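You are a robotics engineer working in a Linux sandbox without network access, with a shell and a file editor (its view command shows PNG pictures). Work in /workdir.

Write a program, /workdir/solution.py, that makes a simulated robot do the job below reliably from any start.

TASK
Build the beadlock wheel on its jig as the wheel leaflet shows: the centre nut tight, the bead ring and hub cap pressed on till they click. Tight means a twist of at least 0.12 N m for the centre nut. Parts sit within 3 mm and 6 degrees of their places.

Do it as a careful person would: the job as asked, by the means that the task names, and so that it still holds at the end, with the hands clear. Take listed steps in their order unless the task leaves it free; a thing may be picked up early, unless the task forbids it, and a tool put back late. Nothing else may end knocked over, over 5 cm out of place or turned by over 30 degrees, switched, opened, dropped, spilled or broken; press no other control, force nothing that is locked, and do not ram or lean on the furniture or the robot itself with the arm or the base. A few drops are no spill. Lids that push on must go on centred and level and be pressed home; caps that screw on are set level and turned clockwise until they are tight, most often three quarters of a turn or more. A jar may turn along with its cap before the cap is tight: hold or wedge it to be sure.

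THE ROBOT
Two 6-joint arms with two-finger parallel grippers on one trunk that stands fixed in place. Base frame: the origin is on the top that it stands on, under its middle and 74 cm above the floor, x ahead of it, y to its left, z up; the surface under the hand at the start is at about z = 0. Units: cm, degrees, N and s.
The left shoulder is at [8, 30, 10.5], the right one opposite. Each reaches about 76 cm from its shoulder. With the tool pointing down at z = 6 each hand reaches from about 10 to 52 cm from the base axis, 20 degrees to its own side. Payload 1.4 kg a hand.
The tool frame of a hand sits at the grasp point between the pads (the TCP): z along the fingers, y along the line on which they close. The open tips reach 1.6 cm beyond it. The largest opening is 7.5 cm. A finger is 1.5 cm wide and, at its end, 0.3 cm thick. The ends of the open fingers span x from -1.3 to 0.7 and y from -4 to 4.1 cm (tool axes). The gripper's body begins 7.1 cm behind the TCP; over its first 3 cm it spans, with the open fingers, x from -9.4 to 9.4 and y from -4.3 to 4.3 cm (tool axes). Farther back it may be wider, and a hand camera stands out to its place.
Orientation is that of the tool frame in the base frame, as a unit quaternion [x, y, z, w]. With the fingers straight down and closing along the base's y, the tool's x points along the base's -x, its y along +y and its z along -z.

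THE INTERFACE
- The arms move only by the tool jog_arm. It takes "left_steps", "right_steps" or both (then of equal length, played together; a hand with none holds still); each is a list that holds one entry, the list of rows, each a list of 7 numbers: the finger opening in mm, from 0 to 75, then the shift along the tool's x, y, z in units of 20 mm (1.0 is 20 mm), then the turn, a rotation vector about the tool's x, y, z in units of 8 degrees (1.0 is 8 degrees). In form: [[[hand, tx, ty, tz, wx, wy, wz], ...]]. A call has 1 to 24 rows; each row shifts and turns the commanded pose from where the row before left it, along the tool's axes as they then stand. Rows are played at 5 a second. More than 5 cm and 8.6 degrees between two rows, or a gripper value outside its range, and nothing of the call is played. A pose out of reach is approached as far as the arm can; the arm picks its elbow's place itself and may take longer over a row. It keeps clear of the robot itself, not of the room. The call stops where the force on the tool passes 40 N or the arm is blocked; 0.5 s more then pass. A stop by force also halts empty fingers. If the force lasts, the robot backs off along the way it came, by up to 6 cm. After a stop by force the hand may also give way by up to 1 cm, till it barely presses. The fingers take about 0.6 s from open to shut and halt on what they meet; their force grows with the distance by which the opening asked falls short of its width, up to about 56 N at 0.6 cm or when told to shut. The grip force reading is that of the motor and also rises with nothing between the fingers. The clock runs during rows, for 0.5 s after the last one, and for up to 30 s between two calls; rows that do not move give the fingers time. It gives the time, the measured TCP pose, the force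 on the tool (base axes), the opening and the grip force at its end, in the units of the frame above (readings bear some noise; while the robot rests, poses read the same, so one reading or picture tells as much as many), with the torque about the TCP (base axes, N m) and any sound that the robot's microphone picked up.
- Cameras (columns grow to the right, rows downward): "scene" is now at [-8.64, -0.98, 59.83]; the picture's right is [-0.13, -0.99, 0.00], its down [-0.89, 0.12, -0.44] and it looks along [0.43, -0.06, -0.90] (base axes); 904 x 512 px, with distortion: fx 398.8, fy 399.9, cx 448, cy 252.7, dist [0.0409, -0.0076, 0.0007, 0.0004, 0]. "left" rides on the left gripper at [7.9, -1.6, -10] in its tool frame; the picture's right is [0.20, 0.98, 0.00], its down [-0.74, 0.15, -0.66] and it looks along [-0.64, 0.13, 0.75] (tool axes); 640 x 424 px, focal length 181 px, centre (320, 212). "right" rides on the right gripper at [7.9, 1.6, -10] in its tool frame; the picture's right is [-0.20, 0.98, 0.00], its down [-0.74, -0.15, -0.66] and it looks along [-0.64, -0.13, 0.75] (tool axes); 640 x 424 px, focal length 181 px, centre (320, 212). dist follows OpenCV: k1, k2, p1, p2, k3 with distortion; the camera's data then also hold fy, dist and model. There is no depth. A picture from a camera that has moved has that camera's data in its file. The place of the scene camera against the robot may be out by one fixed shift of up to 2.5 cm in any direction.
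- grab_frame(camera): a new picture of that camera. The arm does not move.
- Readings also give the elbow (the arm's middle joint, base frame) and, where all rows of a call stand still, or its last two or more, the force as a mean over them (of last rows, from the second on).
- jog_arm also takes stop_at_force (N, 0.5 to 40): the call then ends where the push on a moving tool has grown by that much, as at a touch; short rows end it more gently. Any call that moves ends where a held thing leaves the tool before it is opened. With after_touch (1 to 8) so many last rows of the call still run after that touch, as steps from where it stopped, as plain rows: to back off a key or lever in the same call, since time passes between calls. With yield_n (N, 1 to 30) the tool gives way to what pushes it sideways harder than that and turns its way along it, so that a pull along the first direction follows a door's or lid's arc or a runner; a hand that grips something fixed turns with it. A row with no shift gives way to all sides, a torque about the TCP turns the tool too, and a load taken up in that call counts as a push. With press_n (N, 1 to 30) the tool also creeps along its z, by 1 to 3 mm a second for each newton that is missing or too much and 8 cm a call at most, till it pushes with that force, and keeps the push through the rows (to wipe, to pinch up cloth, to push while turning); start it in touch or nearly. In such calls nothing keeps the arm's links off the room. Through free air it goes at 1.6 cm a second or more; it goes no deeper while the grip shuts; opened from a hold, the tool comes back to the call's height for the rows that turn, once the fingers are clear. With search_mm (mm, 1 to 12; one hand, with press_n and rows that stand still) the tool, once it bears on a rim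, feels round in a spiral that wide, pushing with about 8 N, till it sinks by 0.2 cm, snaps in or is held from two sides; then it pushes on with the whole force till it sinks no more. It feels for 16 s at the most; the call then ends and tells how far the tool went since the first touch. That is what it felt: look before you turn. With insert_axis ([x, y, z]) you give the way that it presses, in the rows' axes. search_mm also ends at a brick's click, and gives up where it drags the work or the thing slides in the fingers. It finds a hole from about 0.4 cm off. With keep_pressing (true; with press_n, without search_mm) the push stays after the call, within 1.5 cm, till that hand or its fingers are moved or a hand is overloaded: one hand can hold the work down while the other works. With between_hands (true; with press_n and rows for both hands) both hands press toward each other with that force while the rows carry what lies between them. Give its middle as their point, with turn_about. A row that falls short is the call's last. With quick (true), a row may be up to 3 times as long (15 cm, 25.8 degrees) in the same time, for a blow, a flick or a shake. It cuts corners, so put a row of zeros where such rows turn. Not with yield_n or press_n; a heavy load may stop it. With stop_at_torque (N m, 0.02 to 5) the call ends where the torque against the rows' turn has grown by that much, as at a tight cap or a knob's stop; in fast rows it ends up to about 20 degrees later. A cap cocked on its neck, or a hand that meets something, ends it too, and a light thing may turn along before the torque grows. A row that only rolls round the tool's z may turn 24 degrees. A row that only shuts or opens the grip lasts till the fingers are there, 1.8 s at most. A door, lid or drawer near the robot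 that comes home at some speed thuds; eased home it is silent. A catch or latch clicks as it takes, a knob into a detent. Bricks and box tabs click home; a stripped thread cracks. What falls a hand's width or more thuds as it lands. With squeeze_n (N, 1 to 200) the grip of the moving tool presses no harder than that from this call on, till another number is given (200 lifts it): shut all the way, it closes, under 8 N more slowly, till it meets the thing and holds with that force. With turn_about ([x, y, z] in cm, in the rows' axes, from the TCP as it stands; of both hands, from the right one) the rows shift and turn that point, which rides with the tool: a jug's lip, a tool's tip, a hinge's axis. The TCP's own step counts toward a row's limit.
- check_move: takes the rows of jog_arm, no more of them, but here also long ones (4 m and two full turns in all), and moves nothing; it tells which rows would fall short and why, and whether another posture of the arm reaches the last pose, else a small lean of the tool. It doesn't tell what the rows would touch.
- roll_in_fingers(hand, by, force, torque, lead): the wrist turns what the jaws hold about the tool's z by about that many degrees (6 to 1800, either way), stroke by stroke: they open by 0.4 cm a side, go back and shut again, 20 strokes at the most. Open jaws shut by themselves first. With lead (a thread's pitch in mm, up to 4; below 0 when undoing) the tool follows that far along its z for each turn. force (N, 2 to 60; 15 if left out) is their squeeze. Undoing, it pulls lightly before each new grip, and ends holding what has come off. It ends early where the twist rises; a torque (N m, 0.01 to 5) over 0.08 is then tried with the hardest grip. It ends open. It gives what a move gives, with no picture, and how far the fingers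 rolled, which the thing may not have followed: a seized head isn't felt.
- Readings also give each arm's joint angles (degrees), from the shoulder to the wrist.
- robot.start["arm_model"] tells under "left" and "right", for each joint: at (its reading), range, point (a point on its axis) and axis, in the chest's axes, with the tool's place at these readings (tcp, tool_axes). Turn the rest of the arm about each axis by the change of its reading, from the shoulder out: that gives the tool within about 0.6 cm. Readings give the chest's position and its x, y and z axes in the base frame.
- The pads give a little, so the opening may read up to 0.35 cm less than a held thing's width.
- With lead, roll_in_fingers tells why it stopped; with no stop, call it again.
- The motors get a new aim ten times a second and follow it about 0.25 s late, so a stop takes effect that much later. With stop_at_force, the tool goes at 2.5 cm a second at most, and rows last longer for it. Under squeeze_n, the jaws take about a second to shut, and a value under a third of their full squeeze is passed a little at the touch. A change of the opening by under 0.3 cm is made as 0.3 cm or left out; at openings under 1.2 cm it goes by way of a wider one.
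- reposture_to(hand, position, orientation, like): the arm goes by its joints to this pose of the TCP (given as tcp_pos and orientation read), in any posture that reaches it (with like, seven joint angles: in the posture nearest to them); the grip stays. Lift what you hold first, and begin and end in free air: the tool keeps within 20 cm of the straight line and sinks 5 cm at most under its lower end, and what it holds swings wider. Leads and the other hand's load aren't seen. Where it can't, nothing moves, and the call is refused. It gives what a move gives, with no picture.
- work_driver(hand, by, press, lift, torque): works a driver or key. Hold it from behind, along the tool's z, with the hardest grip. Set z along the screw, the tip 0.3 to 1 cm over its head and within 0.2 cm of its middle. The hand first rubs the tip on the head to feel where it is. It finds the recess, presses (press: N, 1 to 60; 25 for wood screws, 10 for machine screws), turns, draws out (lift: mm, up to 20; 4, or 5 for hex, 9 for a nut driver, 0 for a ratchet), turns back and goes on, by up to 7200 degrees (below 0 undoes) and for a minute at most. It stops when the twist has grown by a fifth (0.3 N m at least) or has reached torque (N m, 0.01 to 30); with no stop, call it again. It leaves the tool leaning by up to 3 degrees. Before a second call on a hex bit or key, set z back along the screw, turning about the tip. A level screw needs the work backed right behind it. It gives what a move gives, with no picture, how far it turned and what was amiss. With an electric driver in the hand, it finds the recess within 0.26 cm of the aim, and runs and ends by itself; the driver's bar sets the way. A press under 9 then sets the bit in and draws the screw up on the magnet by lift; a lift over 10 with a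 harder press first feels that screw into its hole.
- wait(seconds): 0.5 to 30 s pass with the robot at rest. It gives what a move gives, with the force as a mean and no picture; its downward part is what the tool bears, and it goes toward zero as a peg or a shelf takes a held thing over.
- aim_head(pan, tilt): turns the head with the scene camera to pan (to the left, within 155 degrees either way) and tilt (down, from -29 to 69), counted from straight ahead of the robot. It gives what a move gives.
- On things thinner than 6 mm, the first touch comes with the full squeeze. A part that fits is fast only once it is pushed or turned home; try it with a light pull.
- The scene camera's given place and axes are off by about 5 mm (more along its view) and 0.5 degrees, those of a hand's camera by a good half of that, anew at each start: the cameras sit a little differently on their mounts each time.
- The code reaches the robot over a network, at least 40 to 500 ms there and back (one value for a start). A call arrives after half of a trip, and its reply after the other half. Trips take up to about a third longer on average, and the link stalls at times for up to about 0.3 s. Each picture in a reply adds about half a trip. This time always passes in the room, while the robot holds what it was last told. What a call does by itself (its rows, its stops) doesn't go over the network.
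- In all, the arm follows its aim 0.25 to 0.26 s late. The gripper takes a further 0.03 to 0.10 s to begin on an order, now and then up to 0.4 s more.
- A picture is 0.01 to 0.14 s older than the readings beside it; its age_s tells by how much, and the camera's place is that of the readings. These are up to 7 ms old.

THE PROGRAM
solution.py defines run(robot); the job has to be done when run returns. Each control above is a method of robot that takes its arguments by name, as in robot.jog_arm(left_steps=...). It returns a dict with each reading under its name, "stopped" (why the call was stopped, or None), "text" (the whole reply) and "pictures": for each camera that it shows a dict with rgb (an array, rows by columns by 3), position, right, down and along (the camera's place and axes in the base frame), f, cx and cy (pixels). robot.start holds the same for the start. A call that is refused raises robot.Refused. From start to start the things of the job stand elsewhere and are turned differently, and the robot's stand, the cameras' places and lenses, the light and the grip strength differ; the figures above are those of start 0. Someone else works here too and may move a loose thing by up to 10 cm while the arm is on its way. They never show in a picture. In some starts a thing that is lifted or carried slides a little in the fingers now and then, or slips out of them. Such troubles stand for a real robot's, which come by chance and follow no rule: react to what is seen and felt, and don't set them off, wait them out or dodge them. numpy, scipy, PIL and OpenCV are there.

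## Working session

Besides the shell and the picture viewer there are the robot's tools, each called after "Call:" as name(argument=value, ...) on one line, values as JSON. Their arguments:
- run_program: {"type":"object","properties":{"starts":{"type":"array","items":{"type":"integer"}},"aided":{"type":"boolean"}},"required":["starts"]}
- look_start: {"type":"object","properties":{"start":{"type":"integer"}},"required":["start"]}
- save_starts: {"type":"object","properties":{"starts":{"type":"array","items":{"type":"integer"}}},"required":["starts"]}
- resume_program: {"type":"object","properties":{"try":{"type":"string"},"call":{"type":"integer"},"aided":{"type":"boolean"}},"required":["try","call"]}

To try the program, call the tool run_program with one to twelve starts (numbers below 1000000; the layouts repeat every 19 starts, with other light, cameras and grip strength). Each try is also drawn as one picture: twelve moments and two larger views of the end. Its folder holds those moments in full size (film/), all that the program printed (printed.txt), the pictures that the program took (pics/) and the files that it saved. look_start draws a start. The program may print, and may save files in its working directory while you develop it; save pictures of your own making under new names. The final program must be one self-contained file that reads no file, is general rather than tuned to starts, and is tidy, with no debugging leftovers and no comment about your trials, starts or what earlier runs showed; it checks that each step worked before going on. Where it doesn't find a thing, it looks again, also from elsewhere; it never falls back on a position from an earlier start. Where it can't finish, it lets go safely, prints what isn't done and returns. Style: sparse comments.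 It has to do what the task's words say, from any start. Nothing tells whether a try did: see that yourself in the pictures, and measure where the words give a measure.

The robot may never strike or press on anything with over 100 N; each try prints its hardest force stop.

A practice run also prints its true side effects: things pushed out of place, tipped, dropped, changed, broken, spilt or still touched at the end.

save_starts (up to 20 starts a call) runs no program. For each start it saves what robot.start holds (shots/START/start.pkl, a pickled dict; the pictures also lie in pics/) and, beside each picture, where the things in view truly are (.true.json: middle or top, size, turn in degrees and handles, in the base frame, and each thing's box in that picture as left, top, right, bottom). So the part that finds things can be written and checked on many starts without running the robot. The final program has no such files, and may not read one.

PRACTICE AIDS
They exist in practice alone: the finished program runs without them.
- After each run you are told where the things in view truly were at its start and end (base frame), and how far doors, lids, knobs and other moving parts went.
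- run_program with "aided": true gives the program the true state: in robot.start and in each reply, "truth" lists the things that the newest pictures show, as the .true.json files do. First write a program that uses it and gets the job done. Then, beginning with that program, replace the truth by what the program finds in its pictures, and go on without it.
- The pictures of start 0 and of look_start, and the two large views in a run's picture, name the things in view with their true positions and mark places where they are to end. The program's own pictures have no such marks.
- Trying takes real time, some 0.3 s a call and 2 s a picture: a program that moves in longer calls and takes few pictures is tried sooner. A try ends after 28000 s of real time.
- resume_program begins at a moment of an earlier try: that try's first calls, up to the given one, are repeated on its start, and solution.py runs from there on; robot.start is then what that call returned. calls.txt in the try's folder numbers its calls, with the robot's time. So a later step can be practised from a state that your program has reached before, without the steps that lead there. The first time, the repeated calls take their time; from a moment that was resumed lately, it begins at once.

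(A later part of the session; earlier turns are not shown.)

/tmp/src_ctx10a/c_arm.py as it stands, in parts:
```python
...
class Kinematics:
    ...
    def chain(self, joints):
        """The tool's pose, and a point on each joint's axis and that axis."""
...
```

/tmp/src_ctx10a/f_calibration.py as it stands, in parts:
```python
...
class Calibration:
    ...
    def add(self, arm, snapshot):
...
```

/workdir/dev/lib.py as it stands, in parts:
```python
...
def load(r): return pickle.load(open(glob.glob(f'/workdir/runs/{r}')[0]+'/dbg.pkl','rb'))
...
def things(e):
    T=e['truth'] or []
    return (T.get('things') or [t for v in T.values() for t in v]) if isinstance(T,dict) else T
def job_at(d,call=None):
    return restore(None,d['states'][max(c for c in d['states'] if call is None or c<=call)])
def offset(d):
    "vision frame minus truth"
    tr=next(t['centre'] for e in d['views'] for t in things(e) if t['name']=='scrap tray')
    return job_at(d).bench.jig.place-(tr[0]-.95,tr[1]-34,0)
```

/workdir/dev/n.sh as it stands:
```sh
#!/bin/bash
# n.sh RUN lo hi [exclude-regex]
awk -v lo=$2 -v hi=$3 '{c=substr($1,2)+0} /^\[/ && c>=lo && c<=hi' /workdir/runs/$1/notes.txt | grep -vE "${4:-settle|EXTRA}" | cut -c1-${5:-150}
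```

```bash
cd /workdir; sed -n 1530,2028p solution.py
```

```text
        part, (along, aside) = self.part, self.kind.offset
        tips = max(apply(frame(turn=-pitch * LEFT), lattice((-0.55, 0.6), [0], [FINGERTIP]) - PAD)[:, 2])
        yaws = heading(part.place - arm.base) + np.arange(-105, 106, 15)
        lowest = (-np.inf, -np.inf, max(part.skin[:, 2].min(), WHEEL_TOP * part.perched) + 0.1 + tips)
        if not part.toppled:
            lean = rotation(tilt_of(part.pose) * unit(np.cross(UP, part.pose[:3, 2])))
            pad = np.maximum(apply(part.pose, (self.kind.tips + tips) * UP), lowest)
            return [frame(pad, lean @ tool_turn(yaw, pitch)) @ frame((along, side, 0) - PAD)
                    for yaw in yaws for side in {aside, -aside}]
        if tilt_of(part.pose) < 135:
            yaws = heading(part.pose[:, 2]) + np.array([0, 180])
        pad = np.maximum(part.waist, lowest)
        turns = [tool_turn(yaw, pitch) for yaw in yaws]
        return [frame(pad - 0.45 * self.kind.small * turn[:, 2] * (1, 1, 0), turn) @ frame(-PAD) for turn in turns]

    def headroom(self, pose):
        """How far the hand could go down before it comes too near the table."""
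        return min(apply(pose, hand_skin(self.opening))[:, 2].min(), apply(pose, HAND_BODY)[:, 2].min() - 0.6)

    def cost(self, arm, pose, rise, skip=()):
        """How awkward a pose is, if the tool must also come straight down to it from the given rise."""
        joints = arm.solve(pose)
        margin = arm.kinematics.margin(joints)
        if margin < 3 or (margin := min(margin, arm.margin(nudged(pose, rise * UP)))) < 3:
            return np.inf
        leeway, points = self.room.leeway(arm, pose), apply(pose, hand_skin(self.opening))
        hits_wheel = self.wheel not in skip and min(self.wheel.distance(points + z * UP) for z in (0, 2, 4)) < 0
        if leeway < -0.3 or self.headroom(pose) < 0 or hits_wheel:
            return np.inf
        room = min(self.room.elbow_room(points, [self.part, *skip]), leeway)
        posture = ((joints[5] / 110) ** 2 + (joints[0] / 100) ** 2 + 0.2 * max(-20 - joints[1], 0)
                   + (max(60 - joints[2], 0) / 20) ** 2 + 0.06 * max(8 - margin, 0) ** 2)
        return posture + 4 * max(1.6 - room, 0) ** 2 + 0.25 * max(BERTH - leeway, 0) ** 2

    def grasp_cost(self, arm, grasp):
        """Adds for a turn of the hand, a blocked sight of the part and like grasps that have been tried."""
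        turned = norm(difference(grasp, arm.pose)[1]) > 5
        hidden = self.wheel.hides(apply(self.above(grasp), arm.mount[:3, 3]), self.part.skin).mean()
        repeats = sum(norm(difference(grasp, tried)[1]) < 25 for tried in self.part.tried)
        return self.cost(arm, grasp, self.look_rise) + 0.5 * turned + 4 * hidden + 1.5 * repeats ** 2

    def best_seat(self, arm, grip):
        """The cost of the seat that suits this grip best, and that seat."""
        seats = self.wheel.seats(self.kind)
        if self.kind is WEIGHT:
            # The stud has to pass between the fingers.
            facing = heading(inverse(grip)[:, 1]) - 90
            seats = [nudged(seat, turn=(heading(seat[:, 3]) + turn - facing) * UP)
                     for seat in seats for turn in (0, 180)]
        costs = [self.cost(arm, self.wheel.pose @ seat @ inverse(grip), self.kind.entry + 1.5, [self.wheel])
                 for seat in seats]
        return min(costs), seats[np.argmin(costs)]

    def best_rest(self, arm, grip):
        """The cost of setting the part down on a free spot, upright or else on its side, and the tool's pose there."""
        spot, best = self.bench.free_spot(self.part, arm), (np.inf, None)
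        for pitch, turn in itertools.product(PITCHES + STEEP_PITCHES, range(-90, 91, 30)):
            pose = frame(turn=tool_turn(heading(spot - arm.base) + turn, pitch))
            held = Thing(self.kind.shape, self.kind.righted(pose @ grip))
            tilt = tilt_of(held.pose)
            if (lean := min(tilt, abs(tilt - self.kind.recline))) < 21:
                low = held.skin[:, 2].min()
                fall = max(low + 0.1 - self.headroom(pose), 0)
                pose = nudged(pose, spot - np.append(held.middle[:2], low - fall))
                cost = self.cost(arm, pose, 2) + (lean / 6) ** 2 + 3 * fall + 20 * (tilt > 45)
                best = min(best, (cost, pose), key=lambda option: option[0])
        return best

    def plan(self, arms):
        """The arm and grasp that serve best, if any, and whether they can take the part straight to its seat."""
        part, least, best = self.part, np.inf, None
        for pitch, arm in itertools.product(PITCHES, arms):
            floor = (pitch / 16) ** 2
            if floor > least:
                break
            poses = self.grasps(arm, pitch)
            costs = [floor + self.grasp_cost(arm, pose) for pose in poses]
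            for k in np.argsort(costs)[:6]:
                if costs[k] < least:
                    grip = inverse(poses[k]) @ part.pose
                    direct = self.best_seat(arm, grip)[0] if tilt_of(part.pose) < 4 else np.inf
                    detour = DETOUR_COST + self.best_rest(arm, grip)[0] if direct > DETOUR_COST else np.inf
                    total = costs[k] + min(direct, detour)
                    if total < least and all(self.room.allows(arm, pose) for pose in (poses[k], self.above(poses[k]))):
                        least, best = total, (arm, poses[k], direct < detour)
        return best

    def above(self, grasp):
        return nudged(grasp, self.look_rise * UP)

    def sight(self, arm, pose):
        """Tells whether the part shows from this pose, or else from higher up, out of the hand's shadow."""
        for rise in (0, 6):
            self.room.travel(arm, self.room.raised(arm, pose, pose[2, 3] + rise))
            view = arm.look()
            self.bench.review(view, but=self.part)
            if self.bench.track(view, self.part):
                if self.part.tumbled:
                    self.part.pose = right_way_round([self.bench.sift(view, self.part)], self.kind, self.part.pose)
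                return True
        return False

    def approach(self):
        """Brings a hand over the part, till a picture from there bears out the plan."""
        part = self.part
        for _ in range(4):
            if (plan := self.plan(self.bench.workers)) is None:
                return None
            arm, grasp, _ = plan
            self.room.make_way(arm)
            spare = self.room.elbow_room(apply(self.above(grasp), hand_skin(self.opening)), [part]) - 0.5
            arm.opening, expected = min(self.opening + np.clip(2 * spare, 0, 2.5), 7.5), part.place
            part.tried.append(grasp)
            if not self.sight(arm, self.above(grasp)) and not part.perched:
                break
            part.tried.pop()
            if norm(part.place - expected) < 1.5 and (plan := self.plan([arm])):
                return plan
        raise part.lose("is not where it was")

    def pick(self, arm, grasp):
        self.part.tried.append(grasp)
        arm.opening = self.opening
        if norm(difference(grasp, arm.pose)[1]) > 5:
            self.room.travel(arm, self.above(grasp))
        else:
            arm.move(self.above(grasp), 0.5)
        self.room.slide(arm, grasp)
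        arm.settle(grasp, 0.1, 0.2)
        if arm.pose[2, 3] > grasp[2, 3] + 0.5:
            raise self.part.lose("is in the fingers' way")
        arm.set_fingers(0, squeeze_n=self.kind.squeeze)
        if abs(arm.gap - self.part.width) > min(0.22 * self.part.width, 0.45):
            raise self.part.lose("is not between the fingers")
        arm.load, arm.grip = self.part, inverse(arm.pose) @ self.part.pose
        arm.grip[1, 3] = np.sign(arm.grip[1, 3]) * self.kind.offset[1]
        self.measure_grip(arm, arm.look(), lifted=False)

    def draw_clear(self, arm):
        """A part that reaches under the wheel would hook it on the way up."""
        part = self.part
        outward = (part.middle - self.wheel.place) * (1, 1, 0)
        if norm(outward) > max(0.9 * part.shape.radius, 2.2) and self.wheel.covers(part, 0.3) > 0:
            arm.move(nudged(arm.pose, 2.5 * unit(outward) + 0.5 * UP), 0.4, free=False)

    def fetch_out(self):
        """Pinches a small part that lies against the wheel or under the tyre, and drags it into the open."""
        part = self.part
        outward = unit((part.middle - self.wheel.place) * (1, 1, 0))
        options = [(np.inf, None, None)]
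        for arm, turn, pitch in itertools.product(self.bench.workers, range(0, 360, 12), PITCHES + STEEP_PITCHES):
            pinch = frame(part.middle + 0.4 * outward, tool_turn(turn, pitch)) @ frame(-PAD)
            pinch = nudged(pinch, max(0.1 - self.headroom(pinch), 0) * UP)
            gap = min(self.wheel.distance(apply(pinch, hand_skin(self.opening)) + out * outward) for out in range(4))
            if gap > 0.2 and pinch[2, 3] < part.middle[2] + 1.5:
                options.append((self.cost(arm, nudged(pinch, 5 * outward), 2) + 3 / gap, arm, pinch))
        cost, arm, pinch = min(options, key=lambda option: option[0])
        part.lost = True
        if cost == np.inf or not self.kind.small or part.middle[2] > TYRE.seat:
            raise Failure(f"the {self.kind.name} seems to lie where no hand can take it")
        self.room.make_way(arm)
        arm.opening = self.opening
        self.room.travel(arm, nudged(pinch, 5 * outward))
        arm.move(pinch, 0.4, free=False)
        arm.set_fingers(0, squeeze_n=self.kind.squeeze)
        part.pose = nudged(part.pose, 5 * outward)
        arm.move(nudged(pinch, 5 * outward), 0.4, free=False)
        self.let_go(arm)

    def check_hold(self, arm):
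        if arm.gap < self.part.width - 0.6:
            raise Failure(f"the {self.kind.name} slipped out of the fingers")

    def measure_grip(self, arm, view, lifted=True):
        """Fits the held part in the picture: it may have slid along the pads."""
        self.check_hold(arm)
        view, kind, tool = self.bench.sift(view, self.part), self.kind, arm.pose
        held = Thing(kind.shape, expected := tool @ arm.grip)
        if lifted and self.wheel.hides(view.eye, held.skin).mean() > 0.3:
            return held
        aside, sight = tool[:3, 1], unit(held.middle - view.eye)
        level = unit(np.cross(aside, UP))
        along = unit(np.cross(sight, aside)) if lifted else level
        swivel = np.r_[np.radians(np.cross(UP, held.place - apply(tool, PAD))), UP]
        spread = [np.r_[0.12 * along, 0, 0, 0], np.r_[0.03 * aside, 0, 0, 0], 2 * swivel * (kind in (REAR, TYRE))]
        if lifted and not kind.small:
            slides = lattice(np.arange(-0.7, 0.75, 0.07), np.arange(-1.68, 0.45, 0.07)) @ [level, UP]
        else:
            slides = np.outer(np.arange(-0.9, 0.91, 0.05), along)
        pose, score = refit(view, kind, expected, slides, np.transpose(spread))
        if score > 0.1:
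            # One picture does not tell well which way a part went, so a fresh grip is better.
            shift = pose[:3, 3] - held.place
            slid = norm(shift - 0.6 * sight * (shift @ sight)) > (0.24 if kind.small else 0.4)
            if lifted and slid and len(self.part.tried) < 4:
                raise Failure(f"the {kind.name} slid in the fingers")
            arm.grip = inverse(tool) @ pose
        return Thing(kind.shape, tool @ arm.grip)

    def line_up(self, arm, seat, offset):
        """Holds the part just over its seat, by sight. Returns the tool's pose for the part seated."""
        for _ in range(3):
            view = arm.look()
            held = self.measure_grip(arm, view)
            goal = self.wheel.locate(view.behind([held])) @ seat @ inverse(arm.grip) @ frame(offset * AHEAD)
            shift, turn = difference(goal, arm.pose)
            arm.settle(nudged(goal, (self.kind.entry + 0.5) * UP), sway=0.2)
            if norm(shift[:2]) < 0.3 and norm(turn) < 3:
                break
        return goal

    def work_in(self, arm, goal):
        """Lowers the part on the arm's own give, and circles where it catches. Tells whether it went in."""
        radius, near = 0, np.clip(0.45 * self.kind.entry, 0.26, 0.45)
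        for _ in range(16):
            height = arm.pose[2, 3] - goal[2, 3]
            push = nudged(goal, max(height - (0.6 if radius else 1.2), -0.4) * UP)
            circle = [nudged(push, radius * spoke) for spoke in compass(12)] + [push] if radius else []
            arm.follow(line(nudged(goal, height * UP), push, 0.25) + circle + [push], free=False)
            left = arm.pose[2, 3] - goal[2, 3]
            self.check_hold(arm)
            centred = norm(difference(arm.pose, goal)[0][:2]) < 0.4
            if self.room.clicks > self.clicks or (centred and left < near and push[2, 3] < goal[2, 3] - 0.2):
                return True
            radius = radius + 0.17 if left > push[2, 3] - goal[2, 3] + 0.3 else 0
            if radius > 0.55 or (self.kind.small and not centred):
                break
        return centred and left < max(self.kind.entry - 0.8, 0.65 * self.kind.entry)

    def seat(self, arm):
        """Carries the held part to the wheel and sets it in its place."""
        _, seat = self.best_seat(arm, arm.grip)

        def hover():
            return nudged(self.wheel.pose @ seat @ inverse(arm.grip), (self.kind.entry + 0.6) * UP)

        self.room.travel(arm, self.room.raised(arm, hover(), self.room.clear_height(arm, hover(), 0.6)))
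        if arm.pose[2, 3] > hover()[2, 3] + 1:
            self.measure_grip(arm, arm.look())
        self.room.slide(arm, hover())
        offset = 0
        for _ in range(3):
            if self.work_in(arm, self.line_up(arm, seat, offset)):
                self.part.pose = self.wheel.pose @ seat
                return self.let_go(arm)
            # A part that catches late is nearer to the camera than it looked.
            sunk = hover()[2, 3] - arm.pose[2, 3]
            offset = -offset or (-0.22 if sunk > 0.7 else 0.22)
            arm.move(nudged(arm.pose, (sunk + 0.3) * UP), free=False)
        raise Failure(f"the {self.kind.name} would not go into its place")

    def let_go(self, arm):
        arm.set_fingers(arm.gap + (0.6 if self.kind is WEIGHT else 0.9))
        arm.load = None
        self.room.rise(arm)
        arm.set_fingers(7.5)

    def put_down(self, arm):
        _, goal = self.best_rest(arm, arm.grip)
        if goal is None:
            raise Failure(f"there is no room to put the {self.kind.name} down")
        self.room.travel(arm, nudged(goal, 1.2 * UP))
        arm.move(nudged(goal, -0.25 * UP), 0.3, free=False)
        self.part.pose = laid_flat(self.kind, arm.pose @ arm.grip)
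        self.part.lost = self.part.toppled and not self.kind.small
        self.let_go(arm)

    def check_seated(self, arm):
        view, part = self.bench.sift(arm.look(), self.part), self.part
        rises = lattice([0], [0], np.arange(0, self.kind.entry + 0.3, 0.07))
        pose, score = refit(view, self.kind, part.pose, rises, [0.1, 0.1, 0.05, 1, 1, 3 * (self.kind is REAR)])
        in_place = score > (0.14 if self.kind is NUT else 0.06) and self.wheel.seat_at(self.kind, pose) is not None
        if not in_place and self.room.clicks == self.clicks:
            raise part.lose("does not seem to be in its place")

    def carry(self):
        if (plan := self.approach()) is None:
            return self.fetch_out()
        arm, grasp, direct = plan
        self.pick(arm, grasp)
        self.draw_clear(arm)
        if direct:
            self.seat(arm)
            self.check_seated(arm)
        else:
            self.put_down(arm)


# ---------------------------------------------------------------- pressing and tightening

THREAD_PITCH = 0.125
NUT_TURN = 360 * NUT.sink / THREAD_PITCH
NUT_TORQUE = 0.23
PEG_PLAY = 8


class Fastening:
    def __init__(self, bench):
        self.bench, self.room, self.wheel = bench, bench.room, bench.wheel
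        self.arm = self.centre = None
        self.turned, self.tight, self.idle_torques = 0.0, False, [0.0]

    def over_stud(self, arm, height, turn=0):
        """The tool's pose with the fingertips at this height on the wheel's axis."""
        turned = tool_turn(heading(self.centre - arm.base) + turn)
        return frame(self.centre * (1, 1, 0) + height * UP, turned) @ frame((0.05, 0, -FINGERTIP))

    def reach_over(self, height, opening, turn=0):
        """Brings the handier arm over the stud, and finds the wheel's axis from there."""
        def handiness(arm):
            return min(arm.margin(self.over_stud(arm, height + 1)), 6) + (not self.room.parked(arm))

        self.centre = self.wheel.place
        arm = self.arm = max(self.bench.workers, key=handiness)
        self.room.make_way(arm)
        arm.opening = 7.5
        pose = self.over_stud(arm, height, turn)
        self.room.travel(arm, self.room.raised(arm, pose, pose[2, 3] + 1))
        self.centre = self.wheel.locate(arm.look())[:3, 3]
        arm.set_fingers(opening)
        return arm

    def press_home(self, kind):
        """Presses on the bead ring or the hub cap with growing force, and tells whether it clicked."""
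        top, clicks = kind.seat + kind.shape.height, self.room.clicks
        opening, hardest = (4.6, 34) if kind is BEAD else (0, 26)
        for turn in (0, 70, -70):
            arm = self.reach_over(top, opening, turn)
            pose = self.over_stud(arm, top, turn)
            arm.settle(nudged(pose, 0.4 * UP), 0.1, 0.2)
            arm.move(pose, 0.25, free=False)
            for force in range(6, hardest + 1, 4):
                arm.press(pose, force)
                if self.room.clicks > clicks or norm(difference(arm.pose, pose)[0][:2]) > 0.35:
                    break
            arm.press(pose, 0)
            self.room.rise(arm)
            if self.room.clicks > clicks:
                self.wheel.fasten()
                return True
        return False

    def on_nut(self, turn):
        """The fingers follow the nut only part of its way down, to keep clear of the bead ring."""
        return self.over_stud(self.arm, NUT.seat + 0.3 - 0.5 * np.clip(self.turned / NUT_TURN, 0, 1), turn)

    @property
    def angle(self):
        return wrap(heading(self.arm.pose[:, 1]) - heading(self.on_nut(0)[:, 1]))

    def swing(self, to, **options):
        turns = np.linspace(self.angle, to, int(abs(to - self.angle) / 6.2) + 2)[1:]
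        self.arm.follow([self.on_nut(turn) for turn in turns], **options)

    def grip_nut(self, turn, squeeze, tolerance):
        self.swing(turn)
        self.arm.settle(self.on_nut(turn), tolerance, 0.15)
        self.arm.set_fingers(0, squeeze_n=squeeze)
        if abs(self.arm.gap - NUT.width) > 0.3:
            if self.turned < 360:
                self.turned = 0.0
                self.bench.doubt(NUT)
            raise Failure("the centre nut is not between the fingers")

    def spin(self, start, end):
        """One light stroke on the nut. Tells whether it turned freely."""
        self.grip_nut(start, 28, 0.12)
        try:
            self.swing(end, free=False, stop_at_torque=0.12 if end < start else 0.5)
            self.idle_torques.append(self.arm.torque[2])
            free = True
        except Stopped as stop:
            if "torque" not in str(stop):
                raise
            free = False
        self.turned += start - self.angle
        self.arm.set_fingers(NUT.width + 1)
        return free

    def twist(self, start):
        """One firm stroke in small steps. Tells whether the nut came tight."""
        self.grip_nut(start, 48, 0.08)
        torques = [0.0, 0.0]
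        for turn in range(start - 3, -start, -3):
            self.arm.follow([self.on_nut(turn)], free=False)
            torques.append(self.arm.torque[2] - max(np.mean(self.idle_torques), 0))
            if np.mean(torques[-3:]) > NUT_TORQUE:
                break
        self.turned += start - self.angle
        # The wheel has turned along on the jig's peg, so it is turned back to the middle of its play.
        self.swing(self.angle + PEG_PLAY, free=False)
        self.arm.set_fingers(NUT.width + 1)
        return max(np.mean(torques[-3:]), np.mean(torques[-10:]) / 0.8) > NUT_TORQUE

    def tighten(self):
        arm = self.reach_over(NUT.seat + 0.3, NUT.width + 1)
        span = [turn for turn in range(-115, 116, 5) if arm.margin(nudged(self.on_nut(turn), 0.8 * UP)) > 4]
        if len(span) < 10:
            raise Failure("no hand can turn the centre nut")
        for _ in range(18):
            free = self.turned < 1.2 * NUT_TURN and self.spin(span[-1], span[0])
            if not free and self.twist(min(span[-1], -span[0], 50)):
                break
        else:
            raise Failure("the centre nut would not come tight")
        if self.turned < 0.6 * NUT_TURN:
            for _ in range(int(self.turned / (span[-1] - span[0])) + 1):
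                self.spin(span[0], span[-1])
            raise Failure("the centre nut jammed on its way down")
        self.tight = True
        self.wheel.fasten()
        self.room.rise(arm)


# ---------------------------------------------------------------- the job

class Job:
    TRIES = 9

    def __init__(self, robot):
        self.room = Room([Arm(robot, side) for side in ("left", "right")])
        self.bench = Bench(robot, self.room)
        self.fastening = Fastening(self.bench)

    @property
    def troubles(self):
        return Failure, self.bench.robot.Refused, ValueError

    def steps_left(self):
        """What is still to be done, in the leaflet's order: each step's name and the call that does it."""
        steps = [] if self.room.things else [("find the jig", self.bench.set_up)]
        for kind in KINDS:
            lacking = kind.count - self.bench.wheel.count(kind)
            steps += [(f"fit the {kind.name}", functools.partial(self.fit, kind))] * lacking
            if kind in (BEAD, CAP)[self.room.clicks:]:
                steps.append((f"press the {kind.name} home", functools.partial(self.press, kind)))
            if kind is NUT and not self.fastening.tight:
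                steps.append(("tighten the centre nut", self.fastening.tighten))
        return steps

    def fit(self, kind):
        part = self.bench.find(kind)
        if not self.bench.book(part):
            Handling(self.bench, part).carry()
            self.bench.book(part)

    def press(self, kind):
        if not self.fastening.press_home(kind):
            self.bench.doubt(kind)
            raise Failure(f"the {kind.name} did not click")

    def free_hands(self):
        """Puts down what is still held, and lifts the open hands clear."""
        for arm in self.room.arms:
            if (part := arm.load) is not None:
                arm.set_fingers(0)
                if abs(arm.gap - part.width) < 0.6:
                    Handling(self.bench, part).put_down(arm)
                else:
                    arm.load, part.pose, part.lost = None, arm.pose @ arm.grip, True
            if arm.opening < 7.5:
                arm.set_fingers(arm.opening or arm.gap + 0.8)
                self.room.rise(arm)
                arm.set_fingers(7.5)

    def build(self):
        tries, troubled = collections.Counter(), False
        while steps := self.steps_left():
            _, step = steps[0]
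            tries[len(steps)] += 1
            if tries[len(steps)] > self.TRIES:
                return
            try:
                if troubled:
                    self.free_hands()
                troubled = False
                step()
            except self.troubles as trouble:
                print(f"Trouble: {trouble}.")
                tries[len(steps)] += self.TRIES // 2 * isinstance(trouble, Missing)
                troubled = True

    def stand_back(self):
        for _ in range(3):
            try:
                self.free_hands()
                return self.room.make_way(None)
            except self.troubles as trouble:
                print(f"Trouble: {trouble}.")


def run(robot):
    job = Job(robot)
    try:
        job.build()
    finally:
        job.stand_back()
        left = dict(job.steps_left())
        print(f"Not done: {', '.join(left)}." if left else "The wheel is built.")
```

```bash
cd /workdir/dev; cat lib.py; cat debug.py; cat mock.py; ls ../runs/053_start78 | head -20
```

```text
import glob,pickle,sys
import numpy as np
def run(r): pass
for _f in sorted(glob.glob('/workdir/src/*.py'))+['/workdir/dev/debug.py']: exec(compile(open(_f).read(),_f,'exec'))
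def load(r): return pickle.load(open(glob.glob(f'/workdir/runs/{r}')[0]+'/dbg.pkl','rb'))
def view_of(e):
    p=dict(e['pic']); p['rgb']=cv2.imdecode(p['rgb'],1)
    v=View(p,e['pose'],[(hand_solid(e['gap']),e['tool'])] if e['side'] else []); v.call=e['call']; return v
def things(e):
    T=e['truth'] or []
    return (T.get('things') or [t for v in T.values() for t in v]) if isinstance(T,dict) else T
def job_at(d,call=None):
    return restore(None,d['states'][max(c for c in d['states'] if call is None or c<=call)])
def offset(d):
    "vision frame minus truth"
    tr=next(t['centre'] for e in d['views'] for t in things(e) if t['name']=='scrap tray')
    return job_at(d).bench.jig.place-(tr[0]-.95,tr[1]-34,0)


import pickle, time, traceback
np.set_printoptions(precision=2, suppress=True, linewidth=200)
DBG = dict(notes=[], tiles=[], views=[], trace=[], calls=0, states={})
def note(*a):
    DBG['notes'].append(f"[{DBG['calls']}] " + ' '.join(f'{x:.2f}' if isinstance(x, (float, np.floating)) else str(x) for x in a))
def overlay(view, items, size=500, box=None, pad=8, gamma=.6):
    pix = [view.edges(s, p, gap=2)[1] for s, p in items]
    if box is None:
        a = np.vstack(pix[:2] + [view.project(items[0][1][None, :3, 3])]); c = (a.min(0) + a.max(0)) / 2; h = max((a.max(0) - a.min(0)).max() / 2 + pad, 28)
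    else: c, h = np.array(box[:2]), box[2]
    k = size / 2 / h; M = np.array([[k, 0, size / 2 - k * c[0]], [0, k, size / 2 - k * c[1]]])
    im = cv2.warpAffine(view.image, M, (size, size), flags=cv2.INTER_CUBIC); im = (255 * (np.clip(im, 0, 255) / 255) ** gamma).astype('u1')[..., ::-1].copy()
    for px, col in zip(pix, [(255, 255, 0), (255, 0, 255), (0, 255, 0), (0, 0, 255)] * 9):
        for u in px: cv2.circle(im, tuple(np.round((u - c) * k + size / 2).astype(int).tolist()), int(size > 330), col, -1)
    return im
def label(im, t):
    cv2.putText(im, t, (3, 14), 0, 0.45, (0, 0, 0), 3); cv2.putText(im, t, (3, 14), 0, 0.45, (0, 255, 255), 1); return im
def sheet(ims, cols, out):
    ims = list(ims)
    while len(ims) % cols: ims.append(ims[0] * 0)
    cv2.imwrite(out, np.vstack([np.hstack(ims[i:i + cols]) for i in range(0, len(ims), cols)]))
def tile(view, items, text):
    DBG['tiles'].append((DBG['calls'], text, cv2.imencode('.png', label(overlay(view, items, 300), f"{DBG['calls']} {text}"))[1]))
def keep(arm, view):
    view.call = DBG['calls']
    DBG['views'].append(dict(call=DBG['calls'], pic=DBG['pic'], pose=view.pose, side=arm and arm.side, tool=arm and arm.pose, gap=arm and arm.gap, grip=arm and arm.grip, truth=DBG.get('truth')))
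    return view
def trace(arm, rows, options):
    DBG['trace'].append((DBG['calls'], arm.side, rows, arm.aim, arm.joints, 0, arm.force, arm.torque, arm.pose, arm.gap))
def checkpoint(job, name):
    note('=====', name)
    import io
    class P(pickle.Pickler):
        def persistent_id(s, o):
            if isinstance(o, Spy): return 'robot'
            if isinstance(o, type) and o.__name__ in ('Job', 'Arm', 'Room', 'Thing', 'Shape', 'Kinematics', 'Bench', 'Handling', 'Fastening', 'Wheel', 'Part'): return o.__name__
            if isinstance(o, Kind): return 'K' + str(KINDS.index(o))
    f = io.BytesIO(); P(f).dump(job); DBG['states'][DBG['calls']] = f.getvalue()
def restore(robot, blob):
    import io
    class U(pickle.Unpickler):
        def persistent_load(s, i): return robot if i == 'robot' else globals()[i] if i in globals() else KINDS[int(i[1:])]
    job = U(io.BytesIO(blob)).load()
    for t in job.room.things:
        if getattr(t, 'kind', None): t.shape = t.kind.shape; t.__dict__.setdefault('tumbled', False)
    job.bench.__dict__.setdefault('strangers', [job.bench.jig.place + (13, y, 0) for y in (33, 38)])
    return job
class Spy:
    def __init__(s, robot): s.robot, s.start, s.Refused = robot, robot.start, robot.Refused
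    def __getattr__(s, name):
        def call(**k):
            DBG['calls'] += 1
            r = getattr(s.robot, name)(**k)
            if r.get('pictures'):
                p = dict(list(r['pictures'].values())[0]); p['rgb'] = cv2.imencode('.png', np.ascontiguousarray(p['rgb']))[1]; DBG['pic'] = p; DBG['truth'] = r.get('truth')
            extra = {a: b for a, b in r.items() if a not in s.start and a not in ('truth',) and 'mean' not in a and 'joints allow' not in a and a != 'taken'}
            if extra and name != 'check_move': note('EXTRA', name, extra)
            return r
        return call
_run = run
def run(robot):
    t = time.process_time()
    if 'RESUME' in globals():
        DBG['calls'] = RESUME_AT; Job.__init__ = lambda s, r: s.__dict__.update(restore(r, RESUME).__dict__)
    try: _run(Spy(robot))
    except Exception: print(traceback.format_exc()[-900:]); note(traceback.format_exc())
    print('calls', DBG['calls'], 'pics', len(DBG['views']), 'cpu', round(time.process_time() - t))
    open('notes.txt', 'w').write('\n'.join(DBG['notes']) + '\n')
    pickle.dump(DBG, open('dbg.pkl', 'wb'))
from lib import *
import lib, json
NM={'tyre':'crawler tyre'}
class Mock:
    class Refused(Exception): pass
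    def __init__(s,i):
        s.start=pickle.load(open(f'/workdir/shots/{i}/start.pkl','rb')); s.r=dict(s.start); s.n=0; s.width=0
        s.k={d:Kinematics(s.start['arm_model'][d],frame(s.start['chest position'])) for d in ('left','right')}; s.p={d:s.k[d].tool for d in s.k}
    def check_move(s,**k): s.checks+=1; return dict(text='')
    checks=0
    def jog_arm(s,left_steps=None,right_steps=None,**o):
        d='left' if left_steps else 'right'; DBG['calls']+=1
        for r in (left_steps or right_steps)[0]:
            assert norm(np.array(r[1:4]))*2<5 and norm(np.array(r[4:]))*8<8.6
            s.p[d]=s.p[d]@frame(np.array(r[1:4])*2,np.array(r[4:])*8); s.n+=1
        q=s.k[d].solve(s.p[d]); s.r.update({d+'_tcp_pos':s.p[d][:3,3],d+'_orientation':Rotation.from_matrix(s.p[d][:3,:3]).as_quat(),d+'_joint angles':np.insert(q,2,0),d+'_finger_gap':max(r[0]/10,s.width)})
        return dict(s.r)
def make(i):
    m=Mock(i); job=Job(m); b=job.bench; T={}
    for c in ('scene','left','right'):
        for t in json.load(open(f'/workdir/shots/{i}/pics/000_{c}.true.json'))['things']: T[t['name'],tuple(t['centre'])]=t
    tr=next(t['centre'] for t in T.values() if t['name']=='gearbox leaflet'); J=frame([tr[0]-33.85,tr[1]-49.5,0])
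    for a in job.room.arms: job.room.park(a)
    b.jig.pose=b.wheel.pose=J; b.workers=[a for a in job.room.arms if b.viewpoints(a,J[:3,3]+UP,10)]; job.room.things+=[b.jig,b.wheel]
    lib.tally=lambda v,k,m,*a:[(frame([*t['centre'][:2],0],(t['yaw'])*UP),1) for t in T.values() if t['name']==NM.get(k.name,k.name)]
    b.survey([]); return m,job
if __name__=='__main__':
  for i in map(int,sys.argv[1:] or range(19)):
    m,job=make(i); b,room=job.bench,job.room; out=[]; t=time.time()
    for k in KINDS:
        for part in [p for p in b.loose if p.kind is k]:
          for _ in range(3):
            try:
                h=Handling(b,part); arm,g,direct=h.plan(b.workers); c=float(DBG['notes'][-1].split(' pitch')[0].split()[-1]); room.make_way(arm); arm.opening=7.5; m.width=0
                cl=room.elbow_room(apply(g,hand_skin(h.opening)),[part])
                room.travel(arm,nudged(g,h.look_rise*UP)); room.slide(arm,g); m.width=k.width; arm.set_fingers(0); lw=room.leeway(arm,g); arm.load=part; arm.grip=inverse(arm.pose)@part.pose
                out.append(f"{k.name[:2]}:{arm.side[0]}{np.degrees(np.arcsin(-g[2,0])):.0f}"+(f"c{c:.0f}" if c>5 else '')+(f"!{cl:.1f}" if cl<1 else '')+(f"L{lw:.1f}" if lw<4.5 else ''))
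                if not direct: h.put_down(arm); out.append(f'->{part.place[:2].round()}'); continue
                seat=h.best_seat(arm,arm.grip)[1]; goal=b.wheel.pose@seat@inverse(arm.grip); room.travel(arm,nudged(goal,(k.entry+.6)*UP)); arm.move(goal); arm.load=None; room.things.remove(part); b.wheel.add(k,seat); room.rise(arm)
            except Failure as e: out.append(f'{k.name}: {e}'); arm.load=None
            break
    print(i,''.join(a.side[0] for a in b.workers),*out,m.n,m.checks,round(time.time()-t))
calls.txt
dbg.pkl
film
film.png
notes.txt
pics
printed.txt
solution.py
```

```bash
cd /workdir/dev; grep -l -i "leant\|blocked" ../runs/*/notes.txt ../runs/*/printed.txt 2>/dev/null; cat > t.py <<'E'
from lib import *
import re,os
for r in sorted(glob.glob('/workdir/runs/0[3-5]*/notes.txt')):
    L=[l for l in open(r) if 'leant' in l or 'blocked' in l]
    if not L: continue
    name=r.split('/')[-2]; d=load(name); job=job_at(d); J=job.bench.jig.place
    seen=0
    for l in L:
        if 'EXTRA' not in l and 'Trouble' not in l and 'TROUBLE' not in l: pass
        c=int(l[1:l.index(']')]); 
        t=[t for t in d['trace'] if t[0]==c]
        if not t or seen>3: continue
        seen+=1
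        t=t[0]; arm=[a for a in job.room.arms if a.side==t[1]][0]
        _,pts,_=arm.kinematics.chain(t[4])
        print(name,c,'jig',J[:2].round(1),t[1],t[4].round(0),'elbow',pts[2].round(1),'J4',pts[3].round(1),'tcp',t[8][:3,3].round(1),l.strip()[:150])
E
python t.py
```

```text
../runs/020_start0/notes.txt
../runs/024_start4/notes.txt
../runs/026_start4/notes.txt
../runs/034_start12/notes.txt
../runs/042_start42/notes.txt
../runs/042_start43/notes.txt
../runs/044_start52/notes.txt
../runs/053_start78/notes.txt
../runs/020_start0/printed.txt
../runs/026_start4/printed.txt
../runs/034_start12/printed.txt
../runs/053_start78/printed.txt
042_start42 653 jig [22.9 -1. ] right [ 7. 40. 92. 77. 64. 34.] elbow [ 24.7 -27.7  30.8] J4 [ 46.9 -25.   19.1] tcp [ 31.6 -17.3   2.3] [653] EXTRA jog_arm {'the right forearm leant on something, up to 7 N': ''}
042_start43 663 jig [24.3  3.4] right [31. 47. 77. 68. 54. 60.] elbow [ 24.3 -19.1  28.5] J4 [44.7 -7.  19.8] tcp [33.8 -0.6  2.1] [663] EXTRA jog_arm {'the right forearm leant on something, up to 5 N': ''}
042_start43 665 jig [24.3  3.4] right [31. 48. 77. 68. 54. 60.] elbow [ 24.5 -19.   28.3] J4 [44.8 -7.  19.4] tcp [33.8 -0.6  1.9] [665] EXTRA jog_arm {'the right forearm leant on something, up to 6 N': ''}
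044_start52 271 jig [29.3  4.3] right [ 82. -27. 150.  30. 113.  34.] elbow [  4.6 -39.7  34.1] J4 [  8.  -16.2  25.6] tcp [13.1 -8.8  3.1] [271] EXTRA jog_arm {'the right upper arm leant on something, up to 20 N': '', 'hardest press of base, trunk or arm so far': '37 N'}
044_start52 275 jig [29.3  4.3] right [ 83. -27. 150.  31. 113.  34.] elbow [  4.9 -39.7  34.1] J4 [  7.6 -16.1  25.8] tcp [12.6 -8.6  3.3] [275] EXTRA jog_arm {'the right upper arm leant on something, up to 33 N': '', 'hardest press of base, trunk or arm so far': '37 N'}
044_start52 276 jig [29.3  4.3] right [ 85. -26. 154.  24. 113.  35.] elbow [  5.1 -39.7  34.2] J4 [  7.3 -16.7  24. ] tcp [12.2 -8.3  1.8] [276] EXTRA jog_arm {'the right upper arm leant on something, up to 17 N': '', 'hardest press of base, trunk or arm so far': '37 N'}
044_start52 277 jig [29.3  4.3] right [ 84. -26. 154.  23. 113.  35.] elbow [  5.  -39.6  34.2] J4 [  7.3 -16.7  23.9] tcp [12.3 -8.1  1.8] [277] EXTRA jog_arm {'the right upper arm leant on something, up to 13 N': '', 'hardest press of base, trunk or arm so far': '37 N'}
053_start78 91 jig [28.4  4.5] right [ 49.   5.  88.  73. 100.  40.] elbow [  8.7 -26.8  36.8] J4 [24.9 -8.  41.6] tcp [26.3 -5.2 17.2] [91] EXTRA jog_arm {'the right forearm leant on something, up to 7 N': '', 'hardest press of base, trunk or arm so far': '46 N', 'stops so far': 3}
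```

View /workdir/runs/053_start78/film.png

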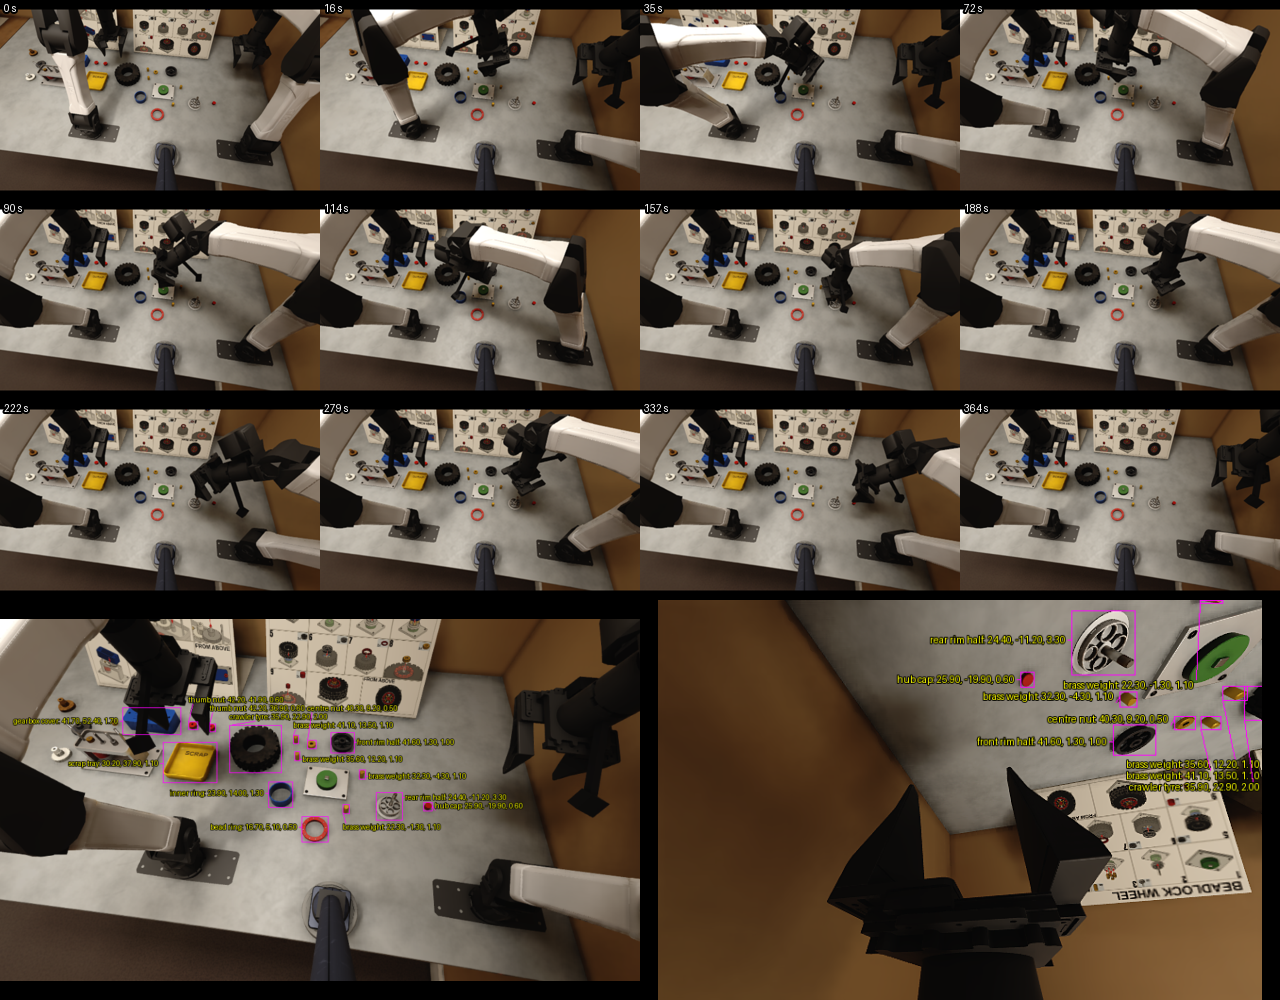

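```bash
cd /workdir/dev; cat ../runs/053_start78/printed.txt | cut -c1-250 | head -20; python - <<'E'
import json
for c in ('scene',):
    for t in json.load(open('/workdir/shots/2/pics/000_%s.true.json'%c))['things']:
        print(t['name'],t.get('centre') or t.get('top'),t.get('size'),t.get('yaw'))
E
```

```text
Trouble: TESTDROP rear rim half [25.99 -7.52  4.21].
Trouble: stopped in row 13 (right hand): the arm was blocked (forearm on something outside); the commanded pose is now the measured one.
Trouble: stopped in row 13 (right hand): the arm was blocked (forearm on something outside); the commanded pose is now the measured one.
Trouble: stopped in row 13 (right hand): the arm was blocked (forearm on something outside); the commanded pose is now the measured one.
Trouble: stopped in row 13 (right hand): the arm was blocked (forearm on something outside); the commanded pose is now the measured one.
Trouble: stopped in row 13 (right hand): the arm was blocked (forearm on something outside); the commanded pose is now the measured one.
Trouble: stopped in row 13 (right hand): the arm was blocked (forearm on something outside); the commanded pose is now the measured one.
Trouble: stopped in row 13 (right hand): the arm was blocked (forearm on something outside); the commanded pose is now the measured one.
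Trouble: stopped in row 13 (right hand): the arm was blocked (forearm on something outside); the commanded pose is now the measured one.
Not done: fit the rear rim half, fit the brass weight, fit the inner ring, fit the tyre, fit the front rim half, fit the bead ring, press the bead ring home, fit the centre nut, tighten the centre nut, fit the hub cap, press the hub cap home.
calls 133 pics 48 cpu 32
rear rim half [24.3, -11.2, 3.3] [6.0, 6.0, 6.6] 50.0
brass weight [22.3, -1.3, 1.1] [1.2, 1.2, 2.2] 158.0
brass weight [32.3, -4.3, 1.1] [1.2, 1.2, 2.2] 96.0
brass weight [35.6, 12.2, 1.1] [1.2, 1.2, 2.2] 177.0
brass weight [41.1, 13.5, 1.1] [1.2, 1.2, 2.2] 42.0
inner ring [23.9, 14.0, 1.3] [5.3, 5.3, 2.6] -82.0
crawler tyre [35.9, 22.9, 2.0] [12.0, 12.0, 4.0] 82.0
front rim half [41.6, 1.3, 1.0] [5.9, 5.9, 2.0] -82.0
bead ring [16.7, 5.1, 0.5] [5.7, 5.7, 0.9] 43.0
centre nut [40.3, 9.2, 0.5] [2.0, 2.0, 1.0] -20.0
hub cap [25.9, -19.9, 0.6] [1.5, 1.5, 1.1] -166.0
thumb nut [42.2, 36.9, 0.6] [1.8, 1.8, 1.2] -90.0
thumb nut [42.2, 41.9, 0.6] [1.8, 1.8, 1.2] -90.0
scrap tray [30.2, 37.9, 1.1] [10.0, 10.0, 2.2] -90.0
gearbox cover [41.7, 52.4, 1.7] [12.4, 5.6, 3.4] -90.0
gearbox leaflet [63.1, 53.4, 13.3] [42.0, 19.3, 26.5] -90.0
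```

```bash
cd /workdir/dev; cat > t.py <<'E'
from lib import *
import re,os
for name,c in (('042_start42',653),('042_start43',663),('044_start52',271)):
    d=load(name); job=job_at(d,c); J=job.bench.jig.place
    print(name,'jig',J,'surveyed',job.room.surveyed, 'off',offset(d))
    for t in d['trace']:
        if c-3<=t[0]<=c+1:
            arm=[a for a in job.room.arms if a.side==t[1]][0]
            _,pts,_=arm.kinematics.chain(t[4])
            print(t[0],len(t[2]),t[4].round(0),pts[2:].round(1).tolist(),t[8][:3,3].round(1),t[6])
    seen=set()
    for e in d['views']:
        for t in things(e):
            if t['name'] not in seen and t['size'][0]>13: seen.add(t['name']); print(t['name'],t['centre'],t['size'])
E
python t.py; ./n.sh 042_start42 645 656 | cut -c1-200 | tail -12
```

```text
042_start42 jig [22.94 -1.02 -0.  ] surveyed (array([ -2.32, -37.64, -14.  ]), array([46.55, 26.07, 14.  ])) off [-1.31  0.08 -0.  ]
[649] gripped 1.42 21.10 [-0.3  -0.32 -0.19]
[650]   grip [-1.9 -0.3  0.5] [-0.  0.  0.] 0.14 1.42
[653] put down [ 31.22 -17.04   0.  ] 4.37 39.00 [ 2.63 -0.25  5.7 ] [-0.2  0.4  0.7]Traceback (most recent call last):
  File "/workdir/dev/t.py", line 10, in <module>
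    print(t[0],len(t[2]),t[4].round(0),pts[2:].round(1).tolist(),t[8][:3,3].round(1),t[6])
               ~~~^^^^^^
TypeError: object of type 'int' has no len()
```

```bash
cd /workdir/dev; sed -i 's/len(t\[2\])/t[2]/' t.py; python t.py; ls ../runs/042_start42/film
```

```text
042_start42 jig [22.94 -1.02 -0.  ] surveyed (array([ -2.32, -37.64, -14.  ]), array([46.55, 26.07, 14.  ])) off [-1.31  0.08 -0.  ]
652 36 [ 7. 40. 91. 79. 64. 34.] [[24.7, -27.8, 30.8], [47.0, -25.2, 19.5], [46.8, -25.2, 11.1], [41.6, -24.2, 10.3]] [ 31.4 -17.4   3. ] [-0.6  0.2 -0.1]
653 9 [ 7. 40. 92. 77. 64. 34.] [[24.7, -27.7, 30.8], [46.9, -25.0, 19.1], [46.8, -25.0, 10.7], [41.7, -24.0, 9.8]] [ 31.6 -17.3   2.3] [-0.2  0.4  0.7]
654 1 [ 7. 40. 92. 77. 64. 34.] [[24.7, -27.7, 30.8], [46.9, -25.0, 19.2], [46.8, -25.1, 10.8], [41.7, -24.1, 9.9]] [ 31.6 -17.3   2.4] [-0.6  0.1 -0.9]
gearbox leaflet [58.1, 48.4, 13.3] [42.0, 19.3, 26.5]
wheel leaflet [57.3, -5.9, 13.3] [42.0, 19.3, 26.5]
042_start43 jig [24.29  3.37 -0.  ] surveyed (array([ -2.85, -25.9 , -14.  ]), array([46.74, 28.99, 14.  ])) off [ 0.04 -0.53 -0.  ]
661 4 [31. 46. 75. 72. 54. 60.] [[23.9, -19.4, 29.0], [44.7, -7.1, 21.6], [46.6, -5.9, 13.5], [41.7, -6.4, 11.5]] [33.6 -0.7  4. ] [ 1.1  0.3 -0.2]
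662 6 [31. 47. 76. 69. 54. 60.] [[24.4, -19.1, 28.4], [44.9, -7.0, 19.9], [46.8, -5.8, 11.8], [41.9, -6.3, 9.9]] [33.7 -0.7  2.4] [ 0.3 -1.  -0.2]
663 7 [31. 47. 77. 68. 54. 60.] [[24.3, -19.1, 28.5], [44.7, -7.0, 19.8], [46.7, -5.8, 11.7], [41.8, -6.3, 9.7]] [33.8 -0.6  2.1] [ 1.6 -0.2  0.6]
664 7 [31. 48. 76. 69. 54. 60.] [[24.5, -19.1, 28.3], [44.9, -7.0, 19.7], [46.8, -5.9, 11.6], [41.9, -6.4, 9.7]] [33.7 -0.7  2.1] [2.2 0.3 0.1]
gearbox leaflet [58.1, 53.4, 13.3] [42.0, 19.3, 26.5]
wheel leaflet [58.1, 2.9, 13.3] [42.0, 19.3, 26.5]
044_start52 jig [29.31  4.32 -0.  ] surveyed (array([  5.47, -26.  , -14.  ]), array([49.01, 28.78, 14.  ])) off [ 0.06  0.42 -0.  ]
271 25 [ 82. -27. 150.  30. 113.  34.] [[4.6, -39.7, 34.1], [8.0, -16.2, 25.6], [9.0, -9.4, 20.7], [10.0, -11.7, 16.0]] [13.1 -8.8  3.1] [ 3.   2.7 -1.5]
wheel leaflet [62.6, 3.2, 13.3] [42.0, 19.3, 26.5]
00_0s.png
01_59s.png
02_165s.png
03_262s.png
04_413s.png
05_650s.png
06_1012s.png
07_1271s.png
08_1552s.png
09_1832s.png
10_2370s.png
11_2539s.png
```

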